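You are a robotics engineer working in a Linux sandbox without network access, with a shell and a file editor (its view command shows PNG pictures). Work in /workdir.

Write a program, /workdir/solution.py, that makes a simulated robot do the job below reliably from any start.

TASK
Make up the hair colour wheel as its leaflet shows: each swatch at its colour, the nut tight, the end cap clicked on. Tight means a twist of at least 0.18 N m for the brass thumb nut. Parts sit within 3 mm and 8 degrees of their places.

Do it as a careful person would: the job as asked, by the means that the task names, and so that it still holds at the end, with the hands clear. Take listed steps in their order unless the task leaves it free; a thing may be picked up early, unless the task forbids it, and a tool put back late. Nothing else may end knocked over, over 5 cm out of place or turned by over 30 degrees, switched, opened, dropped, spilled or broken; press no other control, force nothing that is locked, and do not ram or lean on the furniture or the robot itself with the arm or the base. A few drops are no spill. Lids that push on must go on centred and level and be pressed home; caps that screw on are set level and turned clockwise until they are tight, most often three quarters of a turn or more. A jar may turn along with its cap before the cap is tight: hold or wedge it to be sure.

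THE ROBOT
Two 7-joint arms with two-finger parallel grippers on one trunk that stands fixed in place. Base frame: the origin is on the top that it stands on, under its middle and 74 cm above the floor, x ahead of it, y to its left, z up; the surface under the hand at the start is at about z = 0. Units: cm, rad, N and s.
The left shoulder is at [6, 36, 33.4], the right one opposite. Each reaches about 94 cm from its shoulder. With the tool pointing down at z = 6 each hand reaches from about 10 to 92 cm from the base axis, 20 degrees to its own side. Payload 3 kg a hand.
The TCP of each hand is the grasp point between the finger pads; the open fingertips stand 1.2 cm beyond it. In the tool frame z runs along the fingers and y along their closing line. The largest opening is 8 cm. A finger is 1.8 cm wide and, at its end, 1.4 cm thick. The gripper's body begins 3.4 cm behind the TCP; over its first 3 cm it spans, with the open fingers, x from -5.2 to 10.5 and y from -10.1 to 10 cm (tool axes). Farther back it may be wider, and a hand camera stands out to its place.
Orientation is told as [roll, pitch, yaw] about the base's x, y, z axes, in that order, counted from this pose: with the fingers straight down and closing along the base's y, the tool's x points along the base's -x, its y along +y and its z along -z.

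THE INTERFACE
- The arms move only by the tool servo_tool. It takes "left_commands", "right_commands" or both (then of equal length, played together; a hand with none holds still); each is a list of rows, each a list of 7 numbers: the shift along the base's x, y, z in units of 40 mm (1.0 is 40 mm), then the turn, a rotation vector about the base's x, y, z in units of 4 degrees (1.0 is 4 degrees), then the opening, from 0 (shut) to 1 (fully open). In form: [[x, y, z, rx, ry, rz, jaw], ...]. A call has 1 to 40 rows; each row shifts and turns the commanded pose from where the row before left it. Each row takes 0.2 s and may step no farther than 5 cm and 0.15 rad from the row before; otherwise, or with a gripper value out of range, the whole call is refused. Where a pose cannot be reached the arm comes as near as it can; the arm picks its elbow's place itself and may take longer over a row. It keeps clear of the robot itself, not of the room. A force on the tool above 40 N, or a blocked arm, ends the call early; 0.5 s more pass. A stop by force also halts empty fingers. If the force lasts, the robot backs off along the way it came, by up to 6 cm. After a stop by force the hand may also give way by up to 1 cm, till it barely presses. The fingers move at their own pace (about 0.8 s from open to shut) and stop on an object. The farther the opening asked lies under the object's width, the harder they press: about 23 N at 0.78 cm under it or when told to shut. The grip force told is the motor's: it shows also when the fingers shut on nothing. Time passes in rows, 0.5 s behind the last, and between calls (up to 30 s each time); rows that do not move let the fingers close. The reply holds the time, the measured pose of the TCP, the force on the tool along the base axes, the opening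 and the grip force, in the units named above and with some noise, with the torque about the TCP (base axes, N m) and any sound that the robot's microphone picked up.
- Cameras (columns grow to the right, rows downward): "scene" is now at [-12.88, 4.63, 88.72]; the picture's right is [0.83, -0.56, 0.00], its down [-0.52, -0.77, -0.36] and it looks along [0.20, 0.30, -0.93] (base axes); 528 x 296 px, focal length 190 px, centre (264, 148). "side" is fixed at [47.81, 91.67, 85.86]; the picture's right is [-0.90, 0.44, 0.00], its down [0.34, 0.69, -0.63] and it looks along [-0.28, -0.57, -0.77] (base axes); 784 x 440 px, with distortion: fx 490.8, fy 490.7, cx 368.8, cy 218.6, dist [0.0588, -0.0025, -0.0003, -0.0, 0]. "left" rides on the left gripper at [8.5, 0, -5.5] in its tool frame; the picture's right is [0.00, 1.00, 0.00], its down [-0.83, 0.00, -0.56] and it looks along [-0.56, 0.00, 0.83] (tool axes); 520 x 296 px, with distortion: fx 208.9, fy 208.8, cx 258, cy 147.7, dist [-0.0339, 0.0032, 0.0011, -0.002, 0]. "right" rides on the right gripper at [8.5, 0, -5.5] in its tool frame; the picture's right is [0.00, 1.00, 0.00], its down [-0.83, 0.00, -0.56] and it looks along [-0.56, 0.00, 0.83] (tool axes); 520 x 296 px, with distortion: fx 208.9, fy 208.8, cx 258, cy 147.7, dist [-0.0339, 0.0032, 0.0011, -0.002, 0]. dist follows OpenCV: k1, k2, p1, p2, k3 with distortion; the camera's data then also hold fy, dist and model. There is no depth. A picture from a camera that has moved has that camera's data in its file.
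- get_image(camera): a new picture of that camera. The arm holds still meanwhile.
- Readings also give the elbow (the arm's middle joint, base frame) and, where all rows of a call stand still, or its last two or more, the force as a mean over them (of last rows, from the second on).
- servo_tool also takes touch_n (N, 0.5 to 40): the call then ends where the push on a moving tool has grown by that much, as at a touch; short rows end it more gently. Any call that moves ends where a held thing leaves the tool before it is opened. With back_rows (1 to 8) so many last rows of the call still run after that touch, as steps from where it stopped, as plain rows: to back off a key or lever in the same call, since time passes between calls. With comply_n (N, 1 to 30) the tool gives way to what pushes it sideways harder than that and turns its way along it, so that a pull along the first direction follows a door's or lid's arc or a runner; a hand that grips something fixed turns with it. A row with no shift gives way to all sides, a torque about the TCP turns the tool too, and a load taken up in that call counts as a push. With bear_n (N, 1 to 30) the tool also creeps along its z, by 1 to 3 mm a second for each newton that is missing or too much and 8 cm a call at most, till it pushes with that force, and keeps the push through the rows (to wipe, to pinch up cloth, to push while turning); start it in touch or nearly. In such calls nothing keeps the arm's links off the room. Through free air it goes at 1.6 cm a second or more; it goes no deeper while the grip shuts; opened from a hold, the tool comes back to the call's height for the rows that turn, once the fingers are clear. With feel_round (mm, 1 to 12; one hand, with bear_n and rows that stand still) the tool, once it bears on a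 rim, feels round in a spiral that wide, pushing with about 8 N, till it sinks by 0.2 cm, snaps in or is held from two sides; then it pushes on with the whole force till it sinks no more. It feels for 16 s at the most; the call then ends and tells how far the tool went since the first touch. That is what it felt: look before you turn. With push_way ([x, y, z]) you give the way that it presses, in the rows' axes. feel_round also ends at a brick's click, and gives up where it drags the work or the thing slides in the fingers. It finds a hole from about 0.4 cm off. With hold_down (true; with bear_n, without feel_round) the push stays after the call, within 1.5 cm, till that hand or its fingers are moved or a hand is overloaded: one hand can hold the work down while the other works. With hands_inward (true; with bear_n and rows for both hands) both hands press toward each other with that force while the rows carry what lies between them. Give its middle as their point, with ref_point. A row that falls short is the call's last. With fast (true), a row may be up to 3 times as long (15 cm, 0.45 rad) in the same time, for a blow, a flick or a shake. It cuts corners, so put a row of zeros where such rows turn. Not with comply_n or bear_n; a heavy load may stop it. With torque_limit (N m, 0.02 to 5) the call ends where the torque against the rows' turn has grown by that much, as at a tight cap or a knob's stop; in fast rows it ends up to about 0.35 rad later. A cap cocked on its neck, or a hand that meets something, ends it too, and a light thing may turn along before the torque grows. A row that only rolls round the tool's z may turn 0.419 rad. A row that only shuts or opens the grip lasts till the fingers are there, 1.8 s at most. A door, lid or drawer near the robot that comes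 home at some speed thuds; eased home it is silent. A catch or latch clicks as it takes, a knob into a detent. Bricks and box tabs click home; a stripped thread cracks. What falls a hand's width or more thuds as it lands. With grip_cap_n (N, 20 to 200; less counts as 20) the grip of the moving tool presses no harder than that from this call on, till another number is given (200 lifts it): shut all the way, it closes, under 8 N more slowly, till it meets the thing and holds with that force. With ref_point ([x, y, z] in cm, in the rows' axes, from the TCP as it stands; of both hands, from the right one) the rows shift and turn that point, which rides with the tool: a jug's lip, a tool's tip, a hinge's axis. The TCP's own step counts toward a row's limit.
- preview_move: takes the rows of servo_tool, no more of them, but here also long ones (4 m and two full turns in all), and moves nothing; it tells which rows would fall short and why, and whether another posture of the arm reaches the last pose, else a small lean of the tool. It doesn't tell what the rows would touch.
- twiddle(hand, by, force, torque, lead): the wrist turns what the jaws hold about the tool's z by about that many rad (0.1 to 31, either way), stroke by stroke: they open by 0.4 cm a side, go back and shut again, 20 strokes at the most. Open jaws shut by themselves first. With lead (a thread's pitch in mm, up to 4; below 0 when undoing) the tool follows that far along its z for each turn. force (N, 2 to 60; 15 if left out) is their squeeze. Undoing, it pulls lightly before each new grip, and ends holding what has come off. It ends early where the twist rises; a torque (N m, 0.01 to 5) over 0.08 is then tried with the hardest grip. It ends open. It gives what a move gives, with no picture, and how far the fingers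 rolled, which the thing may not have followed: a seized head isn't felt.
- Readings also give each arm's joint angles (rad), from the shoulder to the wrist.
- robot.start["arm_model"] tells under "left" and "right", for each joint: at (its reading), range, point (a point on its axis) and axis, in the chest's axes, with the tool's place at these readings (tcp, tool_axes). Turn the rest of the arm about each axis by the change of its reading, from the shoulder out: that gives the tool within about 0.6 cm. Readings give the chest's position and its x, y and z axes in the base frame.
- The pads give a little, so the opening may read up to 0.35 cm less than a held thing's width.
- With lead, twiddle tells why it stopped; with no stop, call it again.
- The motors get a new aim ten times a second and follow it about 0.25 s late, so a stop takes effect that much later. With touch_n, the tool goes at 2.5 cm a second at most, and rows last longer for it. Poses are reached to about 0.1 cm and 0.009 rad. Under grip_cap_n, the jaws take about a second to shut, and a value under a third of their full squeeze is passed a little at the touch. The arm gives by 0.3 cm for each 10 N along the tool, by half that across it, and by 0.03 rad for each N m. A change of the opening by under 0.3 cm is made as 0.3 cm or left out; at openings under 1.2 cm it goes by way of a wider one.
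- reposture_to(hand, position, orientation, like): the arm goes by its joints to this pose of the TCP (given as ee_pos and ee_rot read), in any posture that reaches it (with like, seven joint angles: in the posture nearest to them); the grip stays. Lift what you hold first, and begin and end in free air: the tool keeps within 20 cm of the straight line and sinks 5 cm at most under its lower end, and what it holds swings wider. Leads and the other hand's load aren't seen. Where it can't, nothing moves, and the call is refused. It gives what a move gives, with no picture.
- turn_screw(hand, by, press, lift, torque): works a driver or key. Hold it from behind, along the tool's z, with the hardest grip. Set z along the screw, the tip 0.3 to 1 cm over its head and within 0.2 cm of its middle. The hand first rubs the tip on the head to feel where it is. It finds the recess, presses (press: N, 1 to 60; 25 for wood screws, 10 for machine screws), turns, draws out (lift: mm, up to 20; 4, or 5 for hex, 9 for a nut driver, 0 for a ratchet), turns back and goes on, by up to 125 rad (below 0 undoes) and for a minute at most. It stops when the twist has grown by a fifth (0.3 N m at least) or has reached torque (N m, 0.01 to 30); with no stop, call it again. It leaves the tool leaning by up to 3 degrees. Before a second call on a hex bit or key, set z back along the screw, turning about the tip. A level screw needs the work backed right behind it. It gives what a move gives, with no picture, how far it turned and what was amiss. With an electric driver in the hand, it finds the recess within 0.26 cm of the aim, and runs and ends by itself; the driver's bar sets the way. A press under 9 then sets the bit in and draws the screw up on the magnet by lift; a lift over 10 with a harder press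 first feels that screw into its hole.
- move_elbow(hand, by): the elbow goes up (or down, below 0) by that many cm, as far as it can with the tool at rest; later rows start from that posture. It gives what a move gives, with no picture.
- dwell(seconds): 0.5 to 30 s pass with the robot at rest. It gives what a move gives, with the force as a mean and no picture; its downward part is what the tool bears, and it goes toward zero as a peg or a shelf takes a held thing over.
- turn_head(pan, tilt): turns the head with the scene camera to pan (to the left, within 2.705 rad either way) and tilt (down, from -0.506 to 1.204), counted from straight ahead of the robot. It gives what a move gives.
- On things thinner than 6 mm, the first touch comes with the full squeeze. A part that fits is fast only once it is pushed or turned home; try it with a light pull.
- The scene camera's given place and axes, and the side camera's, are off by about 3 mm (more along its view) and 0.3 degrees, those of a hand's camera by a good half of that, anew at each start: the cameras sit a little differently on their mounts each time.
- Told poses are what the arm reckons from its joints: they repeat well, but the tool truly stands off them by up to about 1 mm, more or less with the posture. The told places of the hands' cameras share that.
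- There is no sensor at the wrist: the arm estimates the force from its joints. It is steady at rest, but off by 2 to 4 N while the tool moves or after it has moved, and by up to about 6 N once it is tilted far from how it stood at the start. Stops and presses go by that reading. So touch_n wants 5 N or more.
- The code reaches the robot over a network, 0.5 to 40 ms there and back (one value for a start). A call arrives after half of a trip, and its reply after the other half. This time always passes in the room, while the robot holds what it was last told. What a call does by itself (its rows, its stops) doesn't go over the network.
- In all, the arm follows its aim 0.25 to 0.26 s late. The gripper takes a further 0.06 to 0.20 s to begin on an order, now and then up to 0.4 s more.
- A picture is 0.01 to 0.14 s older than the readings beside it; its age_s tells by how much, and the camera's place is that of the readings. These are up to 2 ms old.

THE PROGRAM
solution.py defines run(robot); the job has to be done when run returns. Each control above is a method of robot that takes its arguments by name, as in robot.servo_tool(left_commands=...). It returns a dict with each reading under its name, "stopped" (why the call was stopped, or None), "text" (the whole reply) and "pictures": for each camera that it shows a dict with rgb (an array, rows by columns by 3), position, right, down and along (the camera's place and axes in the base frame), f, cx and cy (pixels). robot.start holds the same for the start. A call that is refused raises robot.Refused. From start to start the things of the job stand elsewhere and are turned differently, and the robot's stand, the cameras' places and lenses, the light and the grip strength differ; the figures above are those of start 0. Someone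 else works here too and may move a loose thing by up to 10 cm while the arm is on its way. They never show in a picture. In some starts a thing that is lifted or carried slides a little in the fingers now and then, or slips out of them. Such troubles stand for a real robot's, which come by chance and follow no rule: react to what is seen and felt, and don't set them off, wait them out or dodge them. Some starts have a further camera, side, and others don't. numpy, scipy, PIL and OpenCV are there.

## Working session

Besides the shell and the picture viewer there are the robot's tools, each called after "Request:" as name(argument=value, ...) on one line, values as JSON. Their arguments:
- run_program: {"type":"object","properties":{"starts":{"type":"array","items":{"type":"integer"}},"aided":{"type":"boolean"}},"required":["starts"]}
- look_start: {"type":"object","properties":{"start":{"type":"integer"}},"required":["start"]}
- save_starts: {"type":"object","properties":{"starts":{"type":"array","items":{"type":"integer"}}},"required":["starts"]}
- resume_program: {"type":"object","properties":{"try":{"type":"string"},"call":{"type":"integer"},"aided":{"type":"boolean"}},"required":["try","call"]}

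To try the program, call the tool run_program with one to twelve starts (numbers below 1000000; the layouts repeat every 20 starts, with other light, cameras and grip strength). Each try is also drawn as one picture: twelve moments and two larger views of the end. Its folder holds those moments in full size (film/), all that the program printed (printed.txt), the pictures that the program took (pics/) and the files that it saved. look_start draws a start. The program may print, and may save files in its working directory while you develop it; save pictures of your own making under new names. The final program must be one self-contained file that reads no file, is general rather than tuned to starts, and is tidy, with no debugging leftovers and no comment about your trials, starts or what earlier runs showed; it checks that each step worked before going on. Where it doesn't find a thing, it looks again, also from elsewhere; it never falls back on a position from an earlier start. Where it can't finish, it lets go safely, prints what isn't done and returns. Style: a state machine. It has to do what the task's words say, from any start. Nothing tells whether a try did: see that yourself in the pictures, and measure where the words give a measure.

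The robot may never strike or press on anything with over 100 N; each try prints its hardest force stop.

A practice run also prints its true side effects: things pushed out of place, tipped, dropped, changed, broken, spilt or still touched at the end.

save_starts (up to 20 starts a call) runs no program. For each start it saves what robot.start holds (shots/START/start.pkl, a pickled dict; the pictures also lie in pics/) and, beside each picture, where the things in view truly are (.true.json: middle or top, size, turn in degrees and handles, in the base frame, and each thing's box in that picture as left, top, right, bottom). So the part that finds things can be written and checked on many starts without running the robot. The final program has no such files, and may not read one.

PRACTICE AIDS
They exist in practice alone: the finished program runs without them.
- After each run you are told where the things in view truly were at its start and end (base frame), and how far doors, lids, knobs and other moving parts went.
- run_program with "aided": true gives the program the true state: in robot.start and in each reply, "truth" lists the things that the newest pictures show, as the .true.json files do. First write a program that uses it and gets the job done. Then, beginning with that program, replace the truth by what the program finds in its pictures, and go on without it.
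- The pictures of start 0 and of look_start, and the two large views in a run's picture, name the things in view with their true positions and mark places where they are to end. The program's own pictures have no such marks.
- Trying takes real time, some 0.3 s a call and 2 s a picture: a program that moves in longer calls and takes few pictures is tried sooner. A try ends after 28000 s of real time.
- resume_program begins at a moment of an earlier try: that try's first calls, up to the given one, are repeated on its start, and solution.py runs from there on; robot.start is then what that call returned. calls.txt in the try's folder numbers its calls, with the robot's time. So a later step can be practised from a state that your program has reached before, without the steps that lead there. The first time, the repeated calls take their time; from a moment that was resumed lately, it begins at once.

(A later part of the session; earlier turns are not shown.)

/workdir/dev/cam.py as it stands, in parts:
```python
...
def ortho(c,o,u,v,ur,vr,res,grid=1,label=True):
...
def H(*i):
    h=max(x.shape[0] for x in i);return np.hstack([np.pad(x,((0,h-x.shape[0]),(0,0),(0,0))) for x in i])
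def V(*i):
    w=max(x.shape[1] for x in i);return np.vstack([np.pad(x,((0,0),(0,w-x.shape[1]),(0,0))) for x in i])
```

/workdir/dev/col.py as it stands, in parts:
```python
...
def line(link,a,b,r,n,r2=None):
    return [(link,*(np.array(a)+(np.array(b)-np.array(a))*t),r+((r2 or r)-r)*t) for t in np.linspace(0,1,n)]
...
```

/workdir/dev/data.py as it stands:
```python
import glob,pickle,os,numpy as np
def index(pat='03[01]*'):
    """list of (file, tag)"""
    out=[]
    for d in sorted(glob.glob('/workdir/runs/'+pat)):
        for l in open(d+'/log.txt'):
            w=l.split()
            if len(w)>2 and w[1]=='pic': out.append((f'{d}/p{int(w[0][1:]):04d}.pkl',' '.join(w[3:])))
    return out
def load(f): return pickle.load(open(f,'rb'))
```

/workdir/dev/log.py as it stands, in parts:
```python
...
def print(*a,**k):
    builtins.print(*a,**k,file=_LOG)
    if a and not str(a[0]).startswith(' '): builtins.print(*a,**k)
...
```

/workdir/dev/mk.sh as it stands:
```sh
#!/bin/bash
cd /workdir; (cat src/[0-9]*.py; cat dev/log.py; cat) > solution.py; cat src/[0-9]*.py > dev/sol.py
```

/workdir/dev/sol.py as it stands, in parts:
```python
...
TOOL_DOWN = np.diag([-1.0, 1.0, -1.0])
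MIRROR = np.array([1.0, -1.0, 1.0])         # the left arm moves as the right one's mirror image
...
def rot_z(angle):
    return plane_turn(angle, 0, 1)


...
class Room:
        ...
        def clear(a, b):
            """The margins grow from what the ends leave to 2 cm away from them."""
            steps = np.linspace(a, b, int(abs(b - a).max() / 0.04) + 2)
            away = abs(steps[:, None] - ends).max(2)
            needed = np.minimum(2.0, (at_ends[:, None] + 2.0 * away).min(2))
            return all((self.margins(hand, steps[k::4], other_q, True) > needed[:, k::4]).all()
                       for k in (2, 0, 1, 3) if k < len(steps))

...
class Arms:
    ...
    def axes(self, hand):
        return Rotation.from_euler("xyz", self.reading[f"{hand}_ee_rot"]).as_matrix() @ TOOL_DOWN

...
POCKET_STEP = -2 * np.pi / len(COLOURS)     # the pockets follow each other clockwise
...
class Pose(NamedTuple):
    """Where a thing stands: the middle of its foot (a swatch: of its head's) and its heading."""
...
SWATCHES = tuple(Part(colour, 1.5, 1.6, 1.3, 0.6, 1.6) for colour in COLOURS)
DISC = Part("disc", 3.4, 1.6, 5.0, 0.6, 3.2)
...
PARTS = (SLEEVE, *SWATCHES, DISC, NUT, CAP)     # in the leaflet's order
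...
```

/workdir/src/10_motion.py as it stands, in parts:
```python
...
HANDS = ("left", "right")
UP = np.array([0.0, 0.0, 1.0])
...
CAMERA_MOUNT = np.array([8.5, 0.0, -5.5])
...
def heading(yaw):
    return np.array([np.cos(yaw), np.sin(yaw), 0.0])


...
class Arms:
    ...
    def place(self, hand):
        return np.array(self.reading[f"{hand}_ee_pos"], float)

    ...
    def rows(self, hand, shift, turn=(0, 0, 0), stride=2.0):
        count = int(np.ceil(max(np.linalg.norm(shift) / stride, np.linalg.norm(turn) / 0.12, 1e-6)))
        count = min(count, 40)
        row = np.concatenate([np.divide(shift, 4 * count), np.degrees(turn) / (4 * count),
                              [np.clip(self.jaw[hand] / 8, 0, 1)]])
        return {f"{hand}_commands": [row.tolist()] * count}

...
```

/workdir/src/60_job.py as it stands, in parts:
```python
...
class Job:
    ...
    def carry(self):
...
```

View /workdir/dev/a.png

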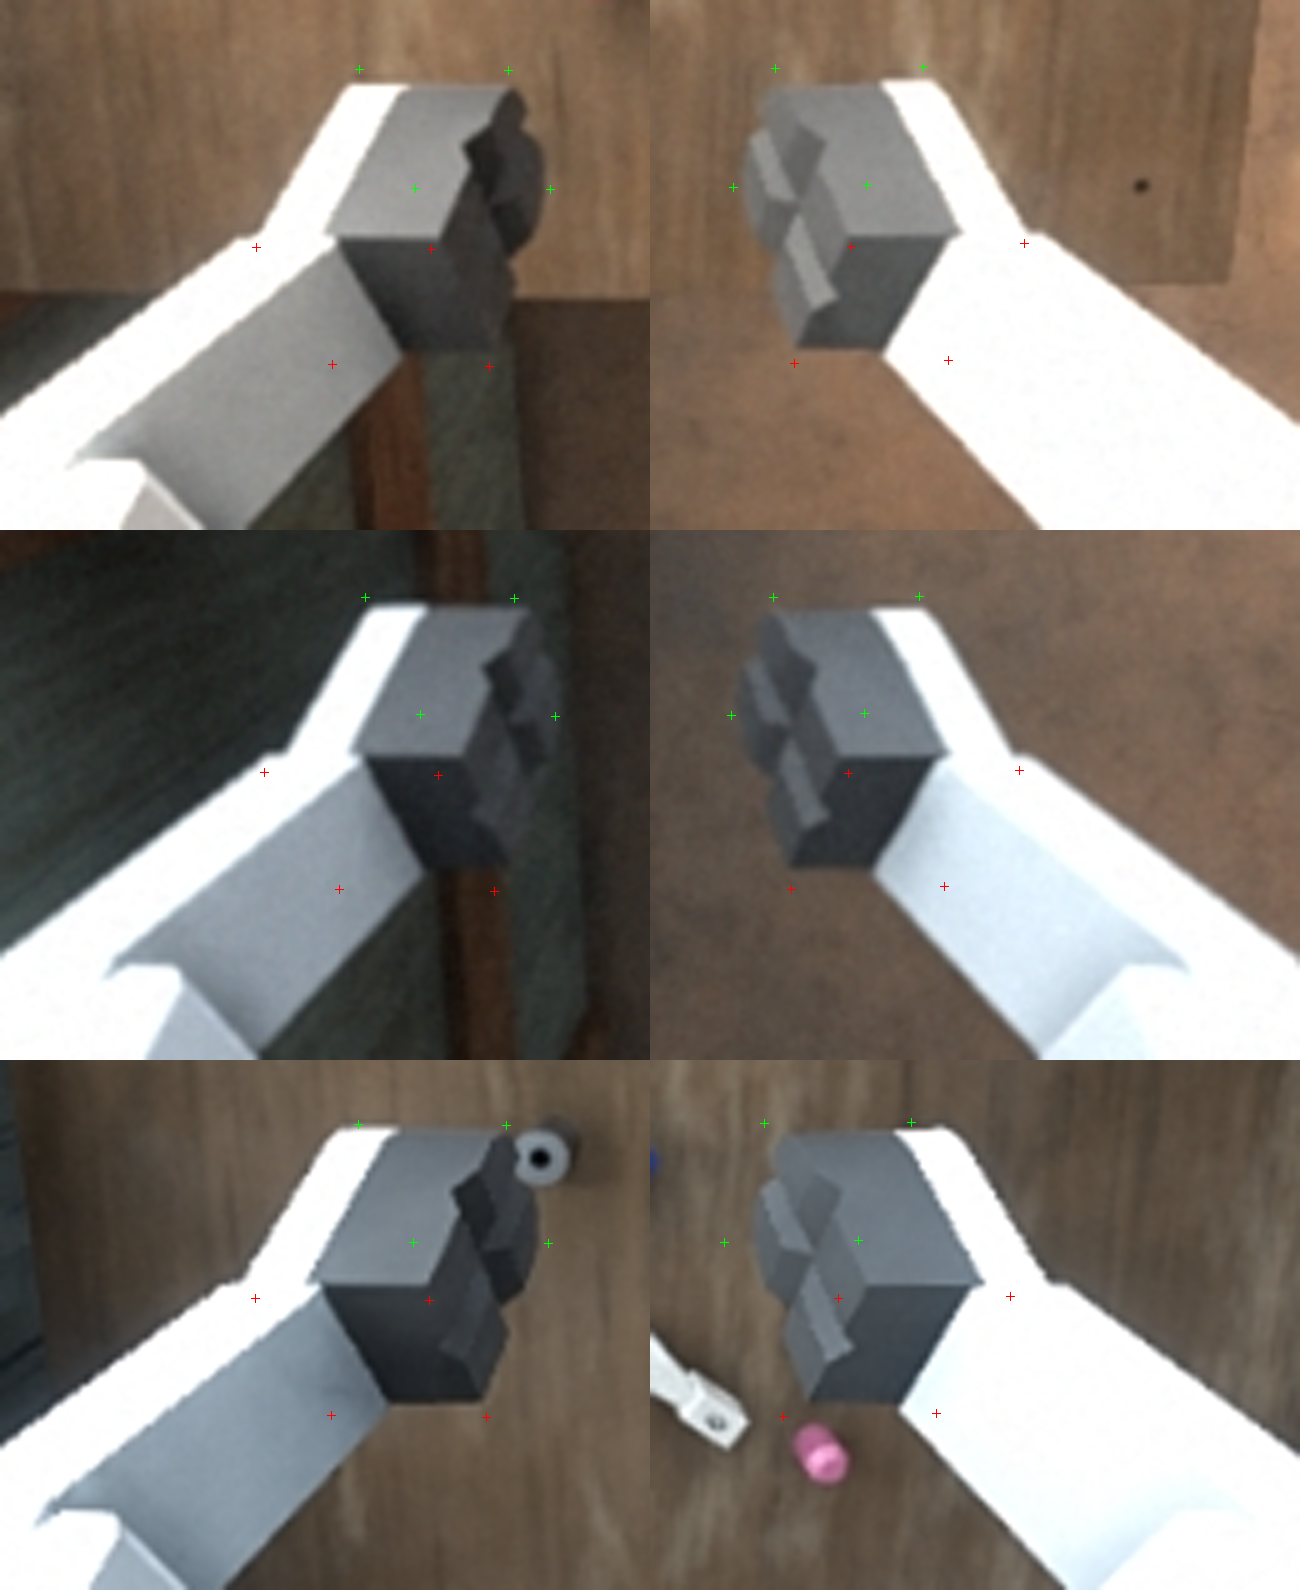

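```bash
cd /workdir; cat > src/40_picture.py <<'E'


# --------------------------------------------------------------------------------------
# Pictures from a hand's camera, and fitting known edges to them
# --------------------------------------------------------------------------------------

def box(xs, ys, zs):
    return np.array([(x, y, z) for x in xs for y in ys for z in zs], float)


def chain(points):
    """The edges (n, 2, 3) that join a row of points."""
    points = np.asarray(points, float)
    return np.stack([points[:-1], points[1:]], 1)


def arc(radius, height, start=0.0, end=2 * np.pi, count=17):
    angles = np.linspace(start, end, count)
    return np.column_stack([radius * np.cos(angles), radius * np.sin(angles), np.full(count, height)])


def placed(points, poses):
    """Points of a model (..., 3), put at each of some poses (x, y, yaw)."""
    moved = np.einsum("nij,...j->n...i", rot_z(poses[:, 2]), points)
    return moved + np.pad(poses[:, :2], ((0, 0), (0, 1))).reshape(-1, *[1] * (moved.ndim - 2), 3)


def climb(score, start, steps, spans):
    """Maximises score(candidates, span) by trying ever finer grids round the best candidate."""
    best = np.array(start, float)
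    grid = np.stack(np.meshgrid(*[np.arange(-2, 3) * step if step else [0] for step in steps]), -1)
    for level, span in enumerate(spans):
        candidates = best + grid.reshape(-1, len(best)) * 0.5 ** level
        best = candidates[np.argmax(score(candidates, span))]
    return best


def both_fingers(points, gap):
    """Points given from one finger's pad, in the tool's frame for both fingers."""
    points = points + [0, gap / 2, 0]
    return [points, points * MIRROR]


FINGER_SOLIDS = (box((-1.1, 1.1), (-0.15, 1.7), (-0.8, 1.35)),
                 np.vstack([box((-1.2, 1.2), (0.7, 1.9), (-0.5,)), box((-1.4, 1.4), (1.2, 4.2), (-3.4,))]))


class Picture:
    def __init__(self, data, place, axes, gap):
        self.data, self.place, self.axes, self.gap = data, place, axes, gap
        self.origin = np.array(data["position"], float)
        self.frame = np.array([data["right"], data["down"], data["along"]], float)
        self.tones = np.log(cv2.GaussianBlur(data["rgb"].astype(np.float32), (0, 0), 0.6) + 15)
        self.clear = np.zeros(self.tones.shape[:2], np.float32)     # 1 where the hand hides nothing
        self.clear[2:-2, 2:-2] = 1

    def project(self, points):
        local = (points - self.origin) @ self.frame.T
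        x, y = np.moveaxis(local[..., :2] / np.maximum(local[..., 2:], 1e-3), -1, 0)
        k1, k2, p1, p2, k3 = self.data.get("dist", np.zeros(5))
        square = np.minimum(x * x + y * y, 4)
        bulge = 1 + square * (k1 + square * (k2 + square * k3))
        x, y = (x * bulge + 2 * p1 * x * y + p2 * (square + 2 * x * x),
                y * bulge + 2 * p2 * x * y + p1 * (square + 2 * y * y))
        pixels = np.stack([x * self.data["f"] + self.data["cx"],
                           y * self.data.get("fy", self.data["f"]) + self.data["cy"]], -1)
        return np.where(square[..., None] < 4, pixels, -1000).astype(np.float32)

    def hide(self, corners):
        """Marks what a convex solid covers."""
        pixels = self.project(corners)
        pixels = pixels[pixels[:, 0] > -1000]
        if len(pixels) > 2:
            cv2.fillConvexPoly(self.clear, cv2.convexHull(pixels.round().astype(np.int32)), 0)

    def hide_fingers(self):
        for solid in FINGER_SOLIDS:
            for corners in both_fingers(solid, self.gap):
                self.hide(self.place + corners @ self.axes.T)

    @staticmethod
    def sample(image, pixels):
        values = cv2.remap(image, pixels.reshape(len(pixels), -1, 2).astype(np.float32), None, cv2.INTER_LINEAR)
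        return values.reshape(pixels.shape[:-1] + image.shape[2:])

    def contrast(self, edges, span):
        """How well each set of edges (sets, n, 2, 3) lies on steps of colour, taken span pixels to either side."""
        share = np.linspace(0.15, 0.85, 5)[:, None]
        pixels = self.project(edges[:, :, :1] * (1 - share) + edges[:, :, 1:] * share)
        run = pixels[:, :, -1:] - pixels[:, :, :1]
        length = np.linalg.norm(run, axis=3, keepdims=True) + 1e-6
        across = span * run[..., ::-1] * [1, -1] / length
        step = self.sample(self.tones, pixels + across) - self.sample(self.tones, pixels - across)
        seen = (self.sample(self.clear, pixels + across) * self.sample(self.clear, pixels - across)).min((0, 2))
        weight = seen * np.sqrt(length.mean((0, 2, 3)))
        return np.sqrt(np.linalg.norm(step.mean(2), axis=2)) @ weight / (weight.sum() + 1e-6)
E
echo | dev/mk.sh; cd dev; cat > vis.py <<'E'
from sol import *
from data import index,load
def pic(f):
    c,r=load(f);h=r['hand'];R=Rotation.from_euler('xyz',r[h+'_ee_rot']).as_matrix()@TOOL_DOWN
    P=Picture(c,np.array(r[h+'_ee_pos']),R,r[h+'_finger_gap']);P.r=r;P.hand=h;P.f=f;P.T={t['name']:t for t in r.get('truth') or []};return P
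def crop(P,edges,sc=5,pad=10,col=(0,255,0),centre=None,half=None):
    u=P.project(edges);ok=(u[...,0]>-999).all(1);u=u[ok]
    if centre is None: lo=np.maximum(u.reshape(-1,2).min(0)-pad,0).astype(int);hi=(u.reshape(-1,2).max(0)+pad).astype(int)
    else: c=P.project(centre).astype(int);lo=np.maximum(c-half,0);hi=lo+2*half
    im=cv2.resize(P.data['rgb'][lo[1]:hi[1],lo[0]:hi[0],::-1],None,fx=sc,fy=sc,interpolation=cv2.INTER_CUBIC)
    for a,b in ((u-lo+.5)*sc-.5).round().astype(int): cv2.line(im,tuple(a),tuple(b),col,1)
    return im
E
cat > fing.py <<'E'
from vis import *
from cam import H,V
from scipy.optimize import minimize
I=index();G={}
for f,t in I:
    if t=='view' or t.startswith(('hover','check')):
        G.setdefault(f.split('/')[-2],[]).append(f)
S={}
for run,F in G.items():
    for f in F[:5]+F[5::4]:
        P=pic(f);S.setdefault((run,P.hand),[]).append(P)
S={k:v[:7] for k,v in S.items() if len(v)>2}
def model(p):
    x,zt,zb,y1,y2,y3,ys,yo,yi,xi=p
    return np.array([[(x,0.1,zt),(x,y2-.1,zt)],[(x,y1,zt),(x,y1,zb)],[(x,y2,zt-.1),(x,y2,zb)],[(x,0,zb),(x,y1,zb)],[(x,y1,zb),(-x,y1,zb)],[(xi,0.1,zb),(xi,y1,zb)],
      [(x,y3,zb),(x,yo,-2.0)],[(xi,ys,zb),(xi,yi,-2.0)]])
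p=np.array([.9,1.08,-.52,.95,1.48,1.65,.95,3.0,2.2,-.85]);off={k:np.zeros(3) for k in S}
def sc(k,p,offs,span):
    t=0
    for P in S[k]:
        E=np.vstack(both_fingers(model(p),P.gap));t=t+P.contrast(P.place+(E-offs[:,None,None])@P.axes.T,span)
    return t/len(S[k])
for it in range(4):
    for k in S: off[k]=climb(lambda c,s:sc(k,p,c,s),np.zeros(3),(.15,.15,.15),(3,2,1.2,1,1))
    O=np.array(list(off.values()));print('mean',O.mean(0).round(3),'sd',O.std(0).round(3))
    for k in S: off[k]-=O.mean(0)
    for step in (.08,.03,.01):
      for j in range(1,len(p)):
        c=[p+np.eye(len(p))[j]*d*step for d in (-2,-1,0,1,2)];p=c[np.argmax([sum(sc(k,q,off[k][None],1.5 if step>.05 else 1)[0] for k in S) for q in c])]
    print(p.round(2),flush=True)
for k in S:
    one=np.array([climb(lambda c,s:P.contrast(P.place+(np.vstack(both_fingers(model(p),P.gap))-c[:,None,None])@P.axes.T,s),np.zeros(3),(.15,.15,.15),(3,2,1.2,1,1)) for P in S[k]])
    P=S[k][0];told=(P.origin-P.place)@P.axes
    print(k,off[k].round(2),'told',told.round(2),'sd',one.std(0).round(2))
ims=[]
for k in list(S)[:6]:
    P=S[k][-1];E=np.vstack(both_fingers(model(p),P.gap));ims.append(crop(P,P.place+(E-off[k])@P.axes.T,3))
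cv2.imwrite('a.png',V(H(*ims[:2]),H(*ims[2:4]),H(*ims[4:])))
E
time timeout 550 python fing.py
```

```text
mean [ 0.198  0.047 -0.175] sd [0.204 0.11  0.244]
[ 0.9   1.05 -0.41  0.86  1.41  1.41  0.71  2.76  1.96 -1.02]
mean [ 0.007  0.05  -0.005] sd [0.195 0.108 0.259]
[ 0.9   1.06 -0.42  0.86  1.42  1.43  0.62  2.64  1.72 -0.94]
mean [-0.006  0.05   0.002] sd [0.187 0.108 0.256]
[ 0.9   1.06 -0.42  0.87  1.43  1.48  0.7   2.6   1.6  -0.93]
mean [ 0.003  0.05  -0.004] sd [0.182 0.107 0.251]
[ 0.9   1.06 -0.42  0.87  1.43  1.49  0.7   2.6   1.59 -0.93]
('030_start18', 'left') [ 0.38  0.14 -0.18] told [ 8.43 -0.03 -5.28] sd [0.06 0.03 0.03]
('030_start18', 'right') [-0.16  0.16  0.36] told [ 8.55 -0.14 -5.46] sd [0.07 0.11 0.03]
('030_start2', 'left') [-0.03 -0.02  0.14] told [ 8.41 -0.01 -5.34] sd [0.04 0.02 0.03]
('030_start4', 'left') [-0.09  0.13 -0.11] told [ 8.45 -0.03 -5.34] sd [0.05 0.02 0.03]
('030_start4', 'right') [-0.04  0.05  0.14] told [ 8.53 -0.1  -5.44] sd [0.1  0.06 0.04]
('030_start6', 'left') [-0.14  0.03  0.08] told [ 8.42 -0.01 -5.4 ] sd [0.18 0.01 0.07]
('030_start6', 'right') [ 0.13  0.22 -0.46] told [ 8.47  0.07 -5.52] sd [0.08 0.08 0.03]
('031_start0', 'left') [ 0.03 -0.06 -0.29] told [ 8.42 -0.03 -5.32] sd [0.07 0.02 0.02]
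('031_start1', 'left') [-0.1  -0.06  0.1 ] told [ 8.4   0.   -5.28] sd [0.05 0.03 0.03]
('031_start11', 'left') [-0.17 -0.07  0.09] told [ 8.42  0.02 -5.38] sd [0.04 0.01 0.02]
('031_start12', 'left') [ 0.27 -0.13 -0.34] told [ 8.39  0.   -5.31] sd [0.02 0.03 0.02]
('031_start3', 'left') [0.17 0.01 0.04] told [ 8.43  0.02 -5.32] sd [0.02 0.01 0.04]
('031_start3', 'right') [ 0.2  -0.07 -0.06] told [ 8.58  0.06 -5.45] sd [0.08 0.07 0.04]
('031_start5', 'left') [-0.    0.04 -0.24] told [ 8.41 -0.   -5.37] sd [0.04 0.01 0.05]
('031_start7', 'left') [-0.38 -0.12  0.25] told [ 8.43  0.03 -5.37] sd [0.03 0.02 0.01]
('031_start9', 'left') [ 0.06 -0.13 -0.06] told [ 8.46 -0.   -5.35] sd [0.04 0.02 0.01]
('031_start9', 'right') [-0.13 -0.13  0.55] told [ 8.56 -0.06 -5.48] sd [0.13 0.1  0.09]
real	0m13.640s
user	0m13.402s
sys	0m0.356s
```

View /workdir/dev/a.png

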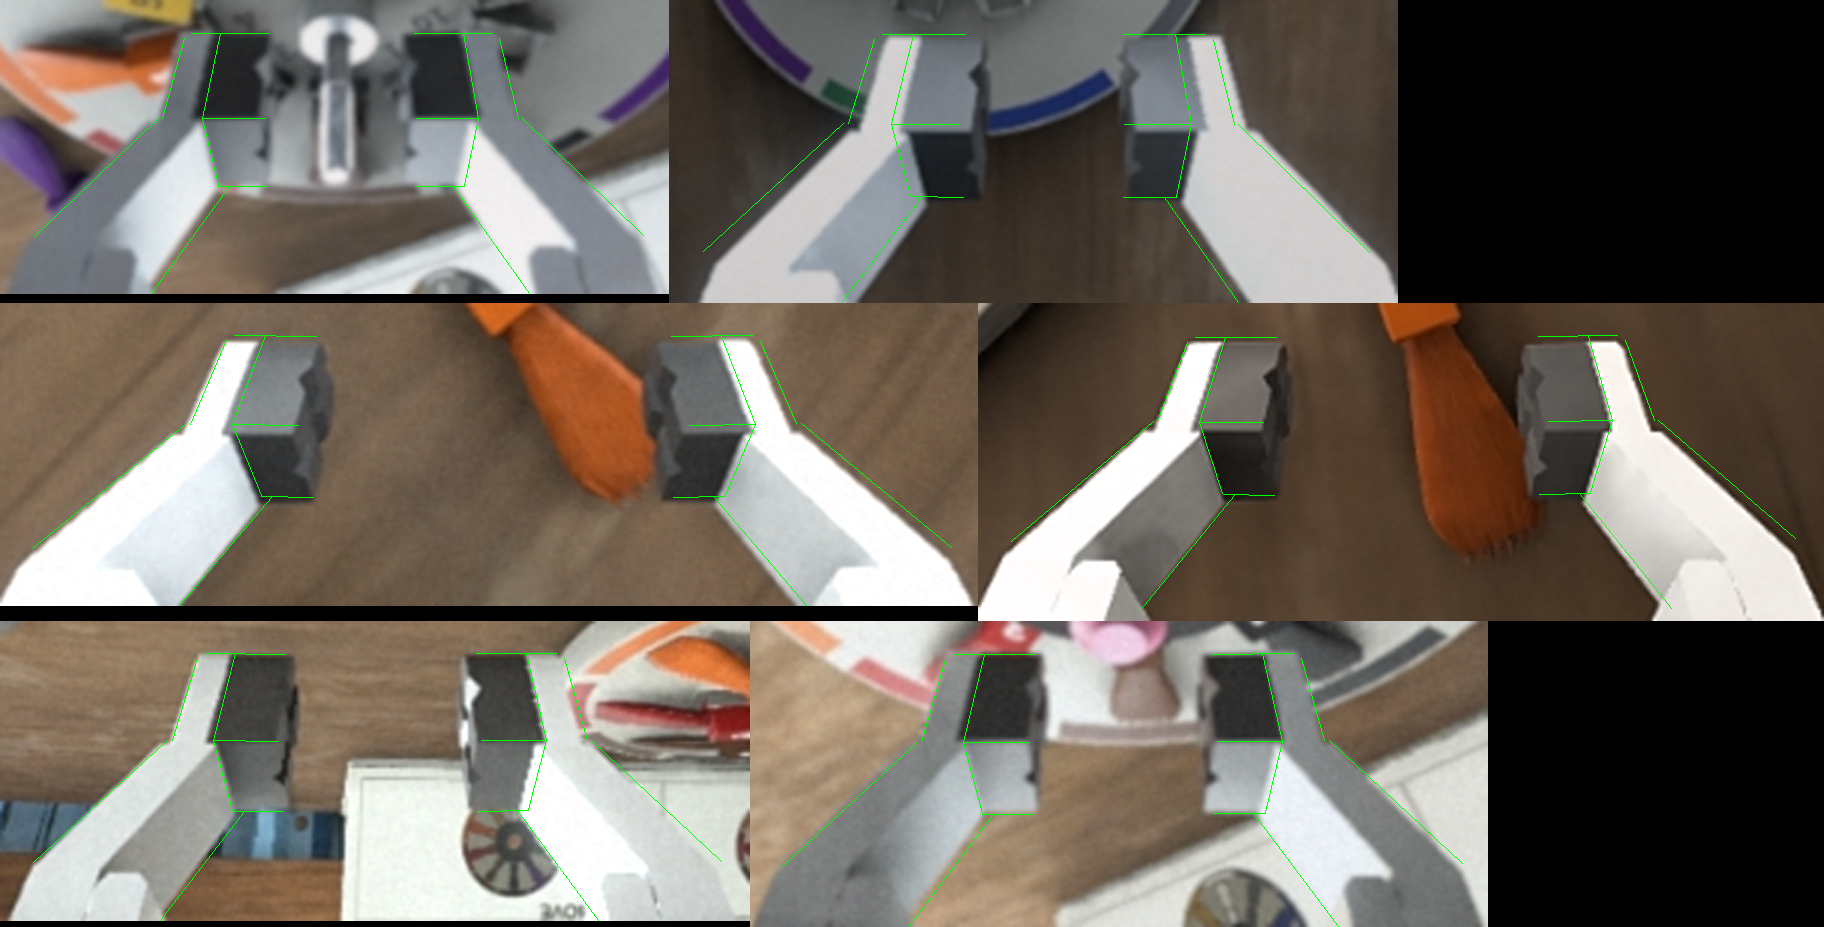

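```bash
cd /workdir/dev; cat > t.py <<'E'
from vis import *
np.set_printoptions(precision=3,suppress=True,linewidth=200)
I=index()
for run in ('030_start18','031_start9','031_start7'):
  for h in HANDS:
    L=[pic(f) for f,t in I if run+'/' in f];L=[P for P in L if P.hand==h]
    if not L: continue
    A=np.array([np.r_[(P.origin-P.place)@P.axes,Rotation.from_matrix(P.frame@P.axes@np.array([[0,1,0],[-.83,0,-.56],[-.56,0,.83]]).T).as_rotvec()] for P in L])
    print(run,h,len(L),A.mean(0),A.std(0),L[0].data['f'],L[0].data['cx'],L[0].data['cy'],L[0].data['dist'], np.unique([P.data['age_s'] for P in L])[[0,-1]])
print(L[0].r['text'][:900]); print(L[0].data['position'],L[0].data['along'])
E
python t.py
```

```text
030_start18 left 22 [ 8.484  0.007 -5.297  0.004 -0.001  0.   ] [0.071 0.022 0.031 0.001 0.001 0.001] 208.9 258.0 147.7 [-0.034  0.003  0.001 -0.002  0.   ] [0.015 0.048]
030_start18 right 85 [ 8.503  0.073 -5.486  0.004  0.     0.001] [0.098 0.085 0.024 0.001 0.001 0.001] 208.9 258.0 147.7 [-0.034  0.003  0.001 -0.002  0.   ] [0.013 0.044]
031_start9 left 30 [ 8.493  0.005 -5.342  0.004 -0.    -0.   ] [0.038 0.017 0.02  0.001 0.001 0.001] 208.9 258.0 147.7 [-0.034  0.003  0.001 -0.002  0.   ] [0.024 0.054]
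031_start9 right 29 [ 8.48   0.02  -5.485  0.004  0.    -0.   ] [0.066 0.08  0.02  0.001 0.001 0.001] 208.9 258.0 147.7 [-0.034  0.003  0.001 -0.002  0.   ] [0.024 0.056]
031_start7 left 42 [ 8.494 -0.007 -5.334  0.004 -0.     0.001] [0.037 0.019 0.02  0.001 0.001 0.001] 208.9 258.0 147.7 [-0.034  0.003  0.001 -0.002  0.   ] [0.025 0.056]
031_start7 right 10 [ 8.551 -0.045 -5.492  0.004 -0.001 -0.   ] [0.052 0.06  0.012 0.001 0.001 0.001] 208.9 258.0 147.7 [-0.034  0.003  0.001 -0.002  0.   ] [0.022 0.05 ]
t: 33.1
left_ee_pos: [4.75, 80.73, 42.46]
left_ee_rot: [-0.008, 0.003, 0.796]
left_force: [-0.6, -0.3, 0.1]
left_ft_torque: [0.05, -0.17, -0.09]
left_finger_gap: 8.0
left_gripper_force: 0.2
left_joint angles: [-1.578, -0.349, -0.021, 2.201, -0.003, 1.3, -0.799]
left_elbow: [5.91, 32.92, 65.92]
right_ee_pos: [27.0, -64.9, 31.17]
right_ee_rot: [-0.002, 0.487, -1.569]
right_force: [-1.1, 0.9, 1.5]
right_ft_torque: [-0.19, -0.28, -0.09]
right_finger_gap: 8.0
right_gripper_force: 0.1
right_joint angles: [-1.047, -0.29, -0.017, 2.405, 0.223, 1.464, 0.431]
right_elbow: [5.31, -35.1, 66.0]
chest position: [-0.01, 0.02, 33.4]
chest axes: [[1.0, 0.0001, 0.0], [-0.0001, 1.0, 0.0], [0.0, 0.0, 1.0]]
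[ 27.08 -59.89  40.01] [-0.001 -0.109 -0.994]
```

```bash
cd /workdir/dev; cat > t.py <<'E'
from vis import *
np.set_printoptions(precision=3,suppress=True,linewidth=200)
I=index()
for run in ('030_start18','031_start9','031_start7','031_start3'):
  for h in HANDS:
    L=[pic(f) for f,t in I if run+'/' in f];L=[P for P in L if P.hand==h]
    if not L: continue
    A=np.vstack([np.hstack([np.eye(3),P.axes]) for P in L]);b=np.concatenate([P.origin-P.place-P.axes@CAMERA_MOUNT for P in L])
    x=np.linalg.solve(A.T@A+1e-2*np.eye(6),A.T@b);res=(b-A@x).reshape(-1,3);print(run,h,len(L),x,res.std(0),abs(res).max(0))
    if run=='030_start18' and h=='right':
        for P,r in list(zip(L,b.reshape(-1,3)))[:24]: print('   ',P.r['tag'],P.place,r,P.r[h+'_force'])
E
python t.py
```

```text
030_start18 left 22 [ 0.022 -0.019 -0.208  0.011  0.001  0.009] [0.012 0.017 0.015] [0.03  0.045 0.034]
030_start18 right 85 [-0.133  0.063 -0.022  0.005  0.002 -0.009] [0.017 0.017 0.015] [0.045 0.041 0.038]
    view [ 27.12 -64.83  31.12] [-0.142  0.06  -0.008] [-2.0, 1.0, -1.1]
    hover sleeve [13.32 11.92  7.68] [-0.137  0.082 -0.037] [-1.4, 2.0, -3.2]
    held [13.47 11.92  1.71] [-0.114  0.04  -0.037] [-1.0, 1.9, 0.0]
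    wheel sleeve [30.76 -3.76  9.7 ] [-0.111  0.1    0.018] [-2.6, 1.1, -2.6]
    check sleeve [30.72 -3.71  9.79] [-0.112  0.051  0.01 ] [0.0, 2.4, -1.0]
    hover orange [26.22 17.29  7.81] [-0.119  0.05  -0.013] [-0.5, -0.2, 0.0]
    held [26.23 17.32  1.81] [-0.149  0.044 -0.01 ] [-1.6, 2.0, -2.4]
    wheel orange [29.02 -9.47  9.79] [-0.119  0.083  0.005] [-1.7, 3.0, 0.2]
    check orange [29.03 -9.42  9.77] [-0.149  0.079  0.   ] [-2.3, 2.2, -1.7]
    hover gold [ 20.7  -39.71   5.04] [-0.112  0.065 -0.013] [-0.7, 3.8, -1.0]
    held [ 19.04 -40.2    1.8 ] [-0.121  0.059 -0.008] [-0.8, 3.4, 0.3]
    hover gold [ 34.23 -30.71   7.86] [-0.166  0.062 -0.005] [-1.6, 1.8, -0.6]
    held [ 35.64 -30.69   1.92] [-0.142  0.081 -0.008] [-1.5, 1.6, -0.9]
    wheel gold [26.17 -7.24  9.91] [-0.159  0.051 -0.026] [-0.3, 2.5, -1.1]
    check gold [26.12 -7.23  9.92] [-0.104  0.059 -0.008] [0.0, 2.8, -1.4]
    view [26.09 -2.3  21.18] [-0.122  0.06  -0.008] [1.3, 0.5, -0.3]
    hover gold [25.79 -7.5   9.42] [-0.152  0.054  0.   ] [-1.6, 1.7, -1.0]
    held [25.84 -7.49  3.47] [-0.161  0.084  0.006] [-1.4, 1.4, -0.8]
    wheel gold [26.   -7.36  9.85] [-0.148  0.064  0.02 ] [-0.9, 2.2, -2.4]
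    check gold [25.99 -7.37  9.79] [-0.121  0.047 -0.027] [-0.7, 2.5, -2.3]
    view [26.02 -2.48 21.16] [-0.132  0.071 -0.003] [-1.2, 2.2, -1.7]
    hover gold [25.78 -7.47  9.42] [-0.121  0.066 -0.024] [-0.1, 1.8, -2.5]
    view [25.81 -2.59 21.15] [-0.136  0.086 -0.008] [-0.9, 1.5, -1.5]
    hover gold [25.82 -7.46  9.39] [-0.132  0.059 -0.016] [-1.2, 0.2, -0.5]
031_start9 left 30 [ 0.013 -0.011 -0.148  0.008  0.006  0.015] [0.015 0.014 0.017] [0.033 0.041 0.043]
031_start9 right 29 [-0.073  0.08  -0.009  0.007  0.002 -0.001] [0.017 0.015 0.012] [0.047 0.035 0.026]
031_start7 left 42 [-0.014 -0.006 -0.153  0.006 -0.003  0.017] [0.017 0.015 0.015] [0.057 0.039 0.037]
031_start7 right 10 [ 0.075  0.064 -0.017  0.01   0.001 -0.009] [0.008 0.012 0.012] [0.014 0.02  0.026]
031_start3 left 9 [-0.017 -0.004 -0.135  0.     0.     0.031] [0.006 0.015 0.016] [0.012 0.025 0.026]
031_start3 right 44 [ 0.07   0.084 -0.004  0.008 -0.001  0.011] [0.015 0.015 0.017] [0.03  0.039 0.031]
```

```bash
cd /workdir; sed -i 's/self.origin = np.array(data\["position"\], float)/self.origin = place + axes @ CAMERA_MOUNT/' src/40_picture.py; echo | dev/mk.sh; cd dev; sed -i 's/for it in range(4)/for it in range(6)/; s/,.told.,told.round(2)//' fing.py; timeout 550 python fing.py
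```

```text
mean [ 0.136  0.046 -0.047] sd [0.202 0.109 0.239]
[ 0.9   0.97 -0.52  0.88  1.45  1.42  0.71  2.76  1.96 -0.97]
mean [ 0.009  0.047 -0.007] sd [0.193 0.104 0.24 ]
[ 0.9   0.98 -0.52  0.88  1.45  1.5   0.66  2.56  1.72 -0.95]
mean [-0.003  0.046 -0.002] sd [0.191 0.103 0.238]
[ 0.9   0.98 -0.52  0.88  1.45  1.54  0.72  2.53  1.56 -0.92]
mean [-0.004  0.046  0.004] sd [0.191 0.102 0.24 ]
[ 0.9   0.98 -0.52  0.88  1.45  1.54  0.76  2.53  1.53 -0.92]
mean [-0.003  0.047  0.003] sd [0.193 0.102 0.24 ]
[ 0.9   0.98 -0.52  0.88  1.45  1.54  0.76  2.54  1.52 -0.92]
mean [-0.001  0.047  0.003] sd [0.192 0.103 0.239]
[ 0.9   0.98 -0.52  0.88  1.45  1.54  0.76  2.54  1.53 -0.92]
('030_start18', 'left') [ 0.33  0.14 -0.11] sd [0.01 0.01 0.02]
('030_start18', 'right') [-0.16  0.07  0.26] sd [0.02 0.01 0.02]
('030_start2', 'left') [-0.06 -0.03  0.2 ] sd [0.01 0.   0.01]
('030_start4', 'left') [-0.11  0.11 -0.04] sd [0.01 0.01 0.01]
('030_start4', 'right') [ 0.13  0.12 -0.02] sd [0.04 0.02 0.03]
('030_start6', 'left') [-0.18  0.04  0.08] sd [0.19 0.01 0.11]
('030_start6', 'right') [ 0.13  0.21 -0.57] sd [0.01 0.01 0.02]
('031_start0', 'left') [ 0.01 -0.06 -0.22] sd [0.04 0.01 0.03]
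('031_start1', 'left') [-0.12 -0.05  0.19] sd [0.02 0.02 0.03]
('031_start11', 'left') [-0.2  -0.05  0.09] sd [0.01 0.01 0.01]
('031_start12', 'left') [ 0.22 -0.13 -0.26] sd [0.03 0.01 0.02]
('031_start3', 'left') [0.15 0.02 0.09] sd [0.   0.01 0.01]
('031_start3', 'right') [ 0.34 -0.08 -0.2 ] sd [0.04 0.01 0.04]
('031_start5', 'left') [-0.06  0.05 -0.2 ] sd [0.01 0.   0.01]
('031_start7', 'left') [-0.4  -0.09  0.28] sd [0.03 0.01 0.01]
('031_start9', 'left') [ 0.06 -0.12 -0.01] sd [0.02 0.01 0.01]
('031_start9', 'right') [-0.07 -0.16  0.43] sd [0.02 0.01 0.01]
```

View /workdir/dev/a.png

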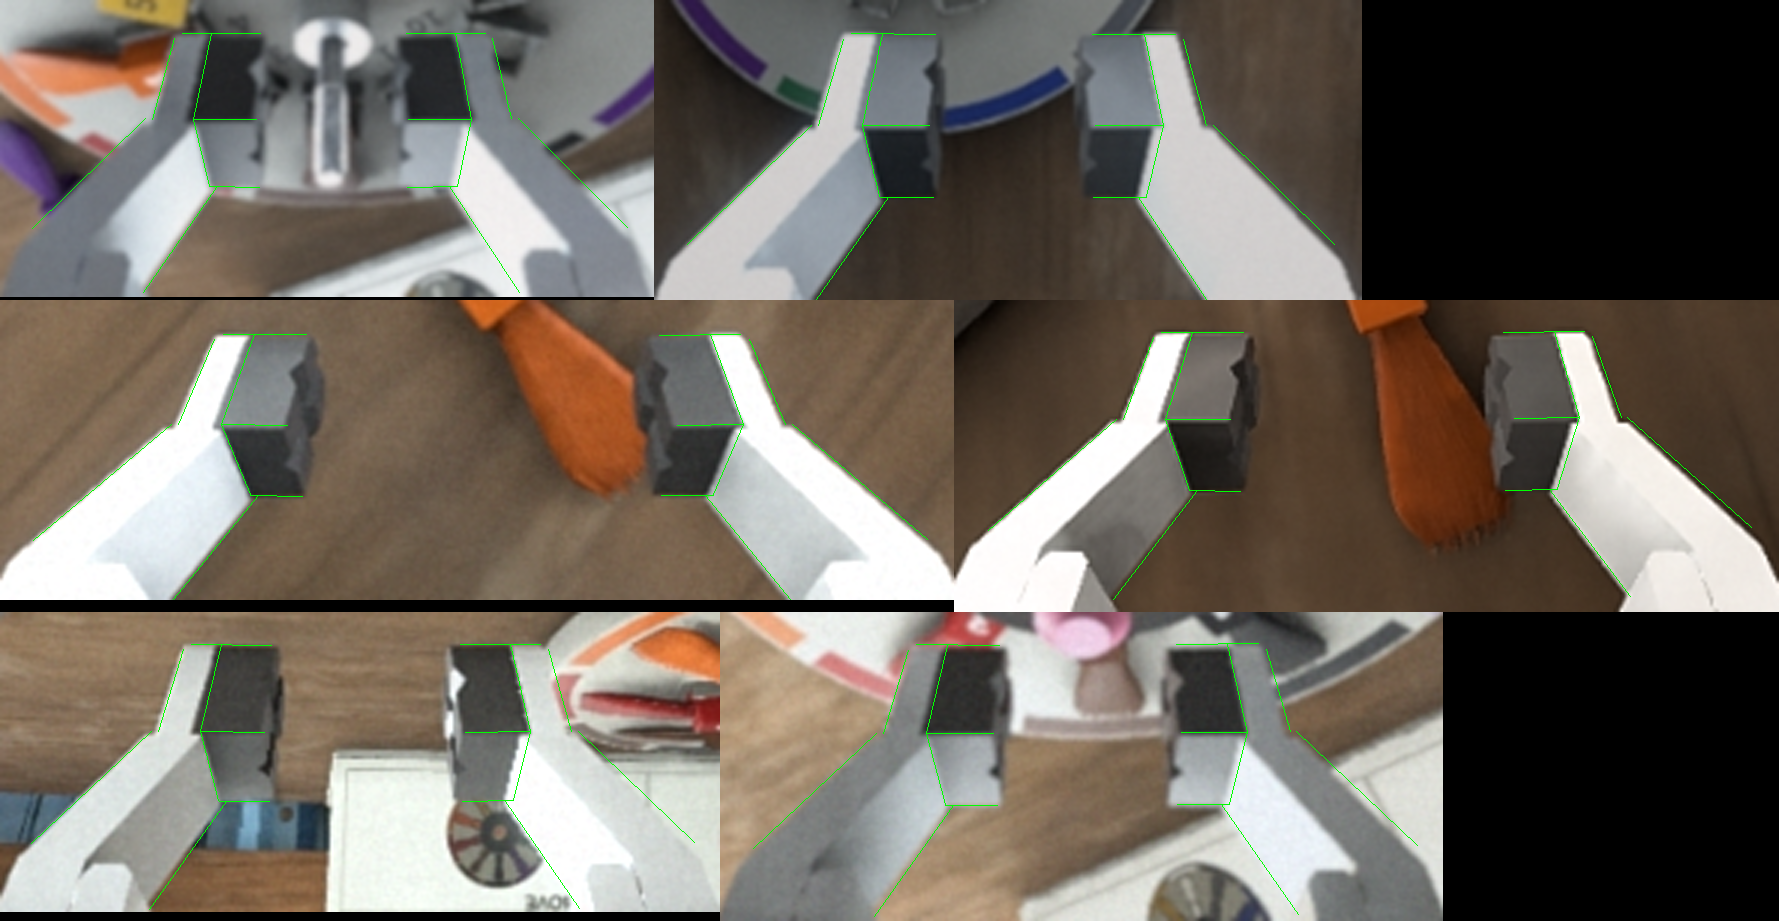

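```bash
cd /workdir; python - <<'E'
p='src/40_picture.py';s=open(p).read()
s=s.replace('''class Picture:
''','''FINGER_EDGES = np.vstack([
    chain([(0.9, 0.1, 0.98), (0.9, 0.88, 0.98), (0.9, 0.88, -0.52), (-0.9, 0.88, -0.52), (-0.9, 0.1, -0.52)]),
    chain([(0.9, 0.88, 0.98), (0.9, 1.45, 0.98), (0.9, 1.45, -0.52)]),
    [[(0.9, 0.0, -0.52), (0.9, 0.88, -0.52)], [(0.9, 1.54, -0.52), (0.9, 2.54, -2.0)],
     [(-0.92, 0.76, -0.52), (-0.92, 1.53, -2.0)]]])


class Picture:
''')
s=s.replace('''    def hide_fingers(self):
''','''    def mount_error(self):
        """How far the camera sits from its nominal place, in the tool's axes, judged by the fingers."""
        edges = self.place + np.vstack(both_fingers(FINGER_EDGES, self.gap)) @ self.axes.T
        error = climb(lambda shifts, span: self.contrast(edges - (shifts @ self.frame)[:, None, None], span),
                      np.zeros(3), (0.12, 0.12, 0.3), (3, 2, 1.2, 1, 1))
        return error @ self.frame @ self.axes

    def hide_fingers(self):
''')
open(p,'w').write(s)
E
echo | dev/mk.sh; cd dev; cat >> vis.py <<'E'
import pickle,os
_M=pickle.load(open('mounts.pkl','rb')) if os.path.exists('mounts.pkl') else {}
def cal(f):
    P=pic(f);k=(f.split('/')[-2],P.hand)
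    if k not in _M:
        L=[pic(g) for g,t in index(k[0]) if t=='view' or t.startswith(('hover','check'))];L=[Q for Q in L if Q.hand==P.hand][:9]
        E=np.array([Q.mount_error() for Q in L]);_M[k]=np.median(E,0);pickle.dump(_M,open('mounts.pkl','wb'))
        if abs(E-_M[k]).max()>.12: print('mount outlier',k,(E-_M[k])[abs(E-_M[k]).max(1)>.12].round(2))
    P.origin=P.origin+P.axes@_M[k];P.hide_fingers();return P
def tname(n): return {'sleeve':'spacer sleeve','disc':'clamp disc','nut':'brass thumb nut','cap':'pink end cap'}.get(n,n+' hair swatch')
def tpose(part,t):
    a=np.radians(t['yaw']+90);p=np.array([*t['centre'][:2],t['foot_top_z'][0]])
    return Pose(p-2.2*heading(a),a) if part.is_swatch else Pose(p)
def twheel(P):
    W=P.T['colour wheel base'];return Pose(np.array([*W['centre'][:2],0]),np.radians(W['yaw']+90))
BY={p.name:p for p in PARTS}
np.set_printoptions(precision=3,suppress=True,linewidth=200)
E
cat > wh.py <<'E'
from vis import *
from cam import H,V
I=index();L=[cal(f) for f,t in I if t.startswith('check')][::2];L=[P for P in L if 'colour wheel base' in P.T]
def model(p):
    ri,ro,ha,R=p;E=[]
    for k in range(10):
        a=k*POCKET_STEP;i,o=(arc(r,1.6,a-ha,a+ha,4) for r in (ri,ro))
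        E+=[chain(np.vstack([i,o[::-1],i[:1]]))]
    return np.vstack(E)
p=np.array([11.6,12.6,np.radians(16),12.8])
def sc(P,E,c,s): return P.contrast(placed(E,c)+c[:,3,None,None,None]*UP,s)
X=[np.r_[twheel(P).place[:2],twheel(P).yaw,0] for P in L];X0=np.array(X)
for it in range(2):
    X=[climb(lambda c,s:sc(P,model(p),c,s),x,(.08,.08,.008,.08),(2,1.5,1,1)) for P,x in zip(L,X)]
    for j,st in enumerate((.02,.02,.002)):
        c=[p+np.eye(4)[j]*d*st for d in range(-5,6)];p=c[np.argmax([sum(sc(P,model(q),x[None],1)[0] for P,x in zip(L,X)) for q in c])]
    print(p,np.degrees(p[2]))
D=np.array(X)-X0;K=[(P.f.split('/')[-2],P.hand) for P in L]
for k in sorted(set(K)):
    m=[x==k for x in K];Q=[P for P,x in zip(L,m) if x];print(k,sum(m),D[m].mean(0),D[m].std(0),np.mean([P.data['position']-P.place-P.axes@CAMERA_MOUNT for P in Q],0))
E
time timeout 580 python wh.py
```

```text
mount outlier ('030_start6', 'left') [[ 0.53 -0.   -0.32]]
[11.62  12.58   0.275 12.8  ] 15.77081688194767
[11.62  12.58   0.275 12.8  ] 15.77081688194767
('030_start18', 'left') 2 [-0.025 -0.01   0.001  0.15 ] [0.125 0.09  0.004 0.11 ] [-0.009 -0.019 -0.193]
('030_start18', 'right') 9 [ 0.048 -0.042  0.002 -0.004] [0.036 0.024 0.002 0.042] [-0.132  0.068 -0.017]
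('030_start2', 'left') 6 [0.045 0.003 0.001 0.032] [0.022 0.018 0.002 0.038] [-0.001  0.015 -0.181]
('030_start4', 'left') 4 [-0.093  0.025 -0.006 -0.02 ] [0.036 0.086 0.001 0.017] [ 0.018 -0.008 -0.188]
('030_start4', 'right') 4 [ 0.015 -0.05  -0.004 -0.07 ] [0.026 0.01  0.    0.021] [-0.097  0.08  -0.006]
('030_start6', 'left') 2 [ 0.02  -0.08  -0.001  0.08 ] [0.01  0.01  0.001 0.04 ] [-0.023  0.007 -0.14 ]
('030_start6', 'right') 5 [ 0.068 -0.018  0.005 -0.02 ] [0.019 0.033 0.    0.048] [ 0.071 -0.062 -0.026]
('031_start0', 'left') 3 [ 0.003 -0.057 -0.009  0.08 ] [0.086 0.082 0.    0.073] [-0.     0.016 -0.173]
('031_start0', 'right') 1 [-0.01  0.02 -0.01 -0.07] [0. 0. 0. 0.] [ 0.006 -0.157  0.024]
('031_start1', 'left') 6 [0.038 0.008 0.    0.042] [0.029 0.1   0.001 0.074] [ 0.008 -0.014 -0.212]
('031_start11', 'left') 6 [0.028 0.037 0.003 0.033] [0.035 0.025 0.001 0.033] [-0.021  0.013 -0.153]
('031_start12', 'left') 5 [-0.086  0.     0.    -0.058] [0.096 0.111 0.001 0.023] [ 0.032 -0.004 -0.203]
('031_start12', 'right') 1 [ 0.01  -0.02   0.002  0.12 ] [0. 0. 0. 0.] [-0.108 -0.072 -0.016]
('031_start3', 'right') 6 [-0.04  -0.108  0.001 -0.013] [0.036 0.044 0.004 0.021] [ 0.079  0.073 -0.014]
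('031_start7', 'left') 6 [-0.007  0.042 -0.001  0.027] [0.058 0.056 0.001 0.029] [-0.014 -0.008 -0.172]
('031_start9', 'left') 4 [-0.057  0.013 -0.002  0.02 ] [0.022 0.076 0.001 0.052] [ 0.026 -0.003 -0.17 ]
('031_start9', 'right') 3 [-0.043 -0.013  0.002 -0.047] [0.021 0.012 0.    0.005] [-0.073  0.063  0.002]
real	0m31.823s
user	0m31.860s
sys	0m2.434s
```

```bash
cd /workdir/dev; cat > t.py <<'E'
from vis import *
from cam import H,V,ortho
I=index();rows=[[],[],[]]
for f,t in I[::1]:
    if not t.startswith('hover'): continue
    P=cal(f);c=dict(P.data);c['position']=P.origin;c={k:(np.array(v) if isinstance(v,list) else v) for k,v in c.items()}
    for part in SWATCHES[2:6]+SWATCHES[7:]:
        T=P.T.get(tname(part.name))
        if not T or T['centre'][2]>1: continue
        po=tpose(part,T);mid=po.carry([2,0,.8]);d=(P.origin-mid)@rot_z(po.yaw);n=np.linalg.norm(d);u=P.project(mid)
        if n>19 or not(40<u[0]<480 and 40<u[1]<190): continue
        h=heading(po.yaw);s=heading(po.yaw+np.pi/2)
        if d[2]/n>.975 and len(rows[0])<4: rows[0].append(ortho(c,po.place+1.0*UP,h,s,(-2,6.5),(-2,2),.02));print('top',d)
        if abs(d[1])/n>.66 and abs(d[0])/n<.3 and len(rows[1])<4: rows[1].append(ortho(c,po.place,h,UP,(-2,6.5),(-1.5,3.5),.02));print('side',d)
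    p=BY[t.split()[1]]
    if not p.is_swatch and tname(p.name) in P.T and sum(x[0]==p for x in rows[2])<2:
        po=tpose(p,P.T[tname(p.name)]);E=np.vstack([chain(arc(r,z)) for r,z in ((p.width/2,p.height),(p.radius,0))]);rows[2].append((p,crop(P,po.carry(E),5 if p!=DISC else 2,centre=po.place+.8*UP,half=40 if p!=DISC else 100)))
r=[x[1] for x in rows[2]]
cv2.imwrite('a.png',V(H(*rows[0]),H(*rows[1]),H(*r[:4]),H(*r[4:])))
E
time timeout 580 python t.py
```

```text
side [ -2.739 -11.583  10.745]
side [  2.845 -12.529  11.03 ]
top [-2.663  0.117 15.509]
top [-1.614  1.423 12.366]
top [-0.436 -0.227 14.375]
top [-2.626 -0.058 15.347]
side [ 2.488 12.73  12.746]
side [ -2.173 -12.537  12.019]
real	0m0.892s
user	0m0.972s
sys	0m0.126s
```

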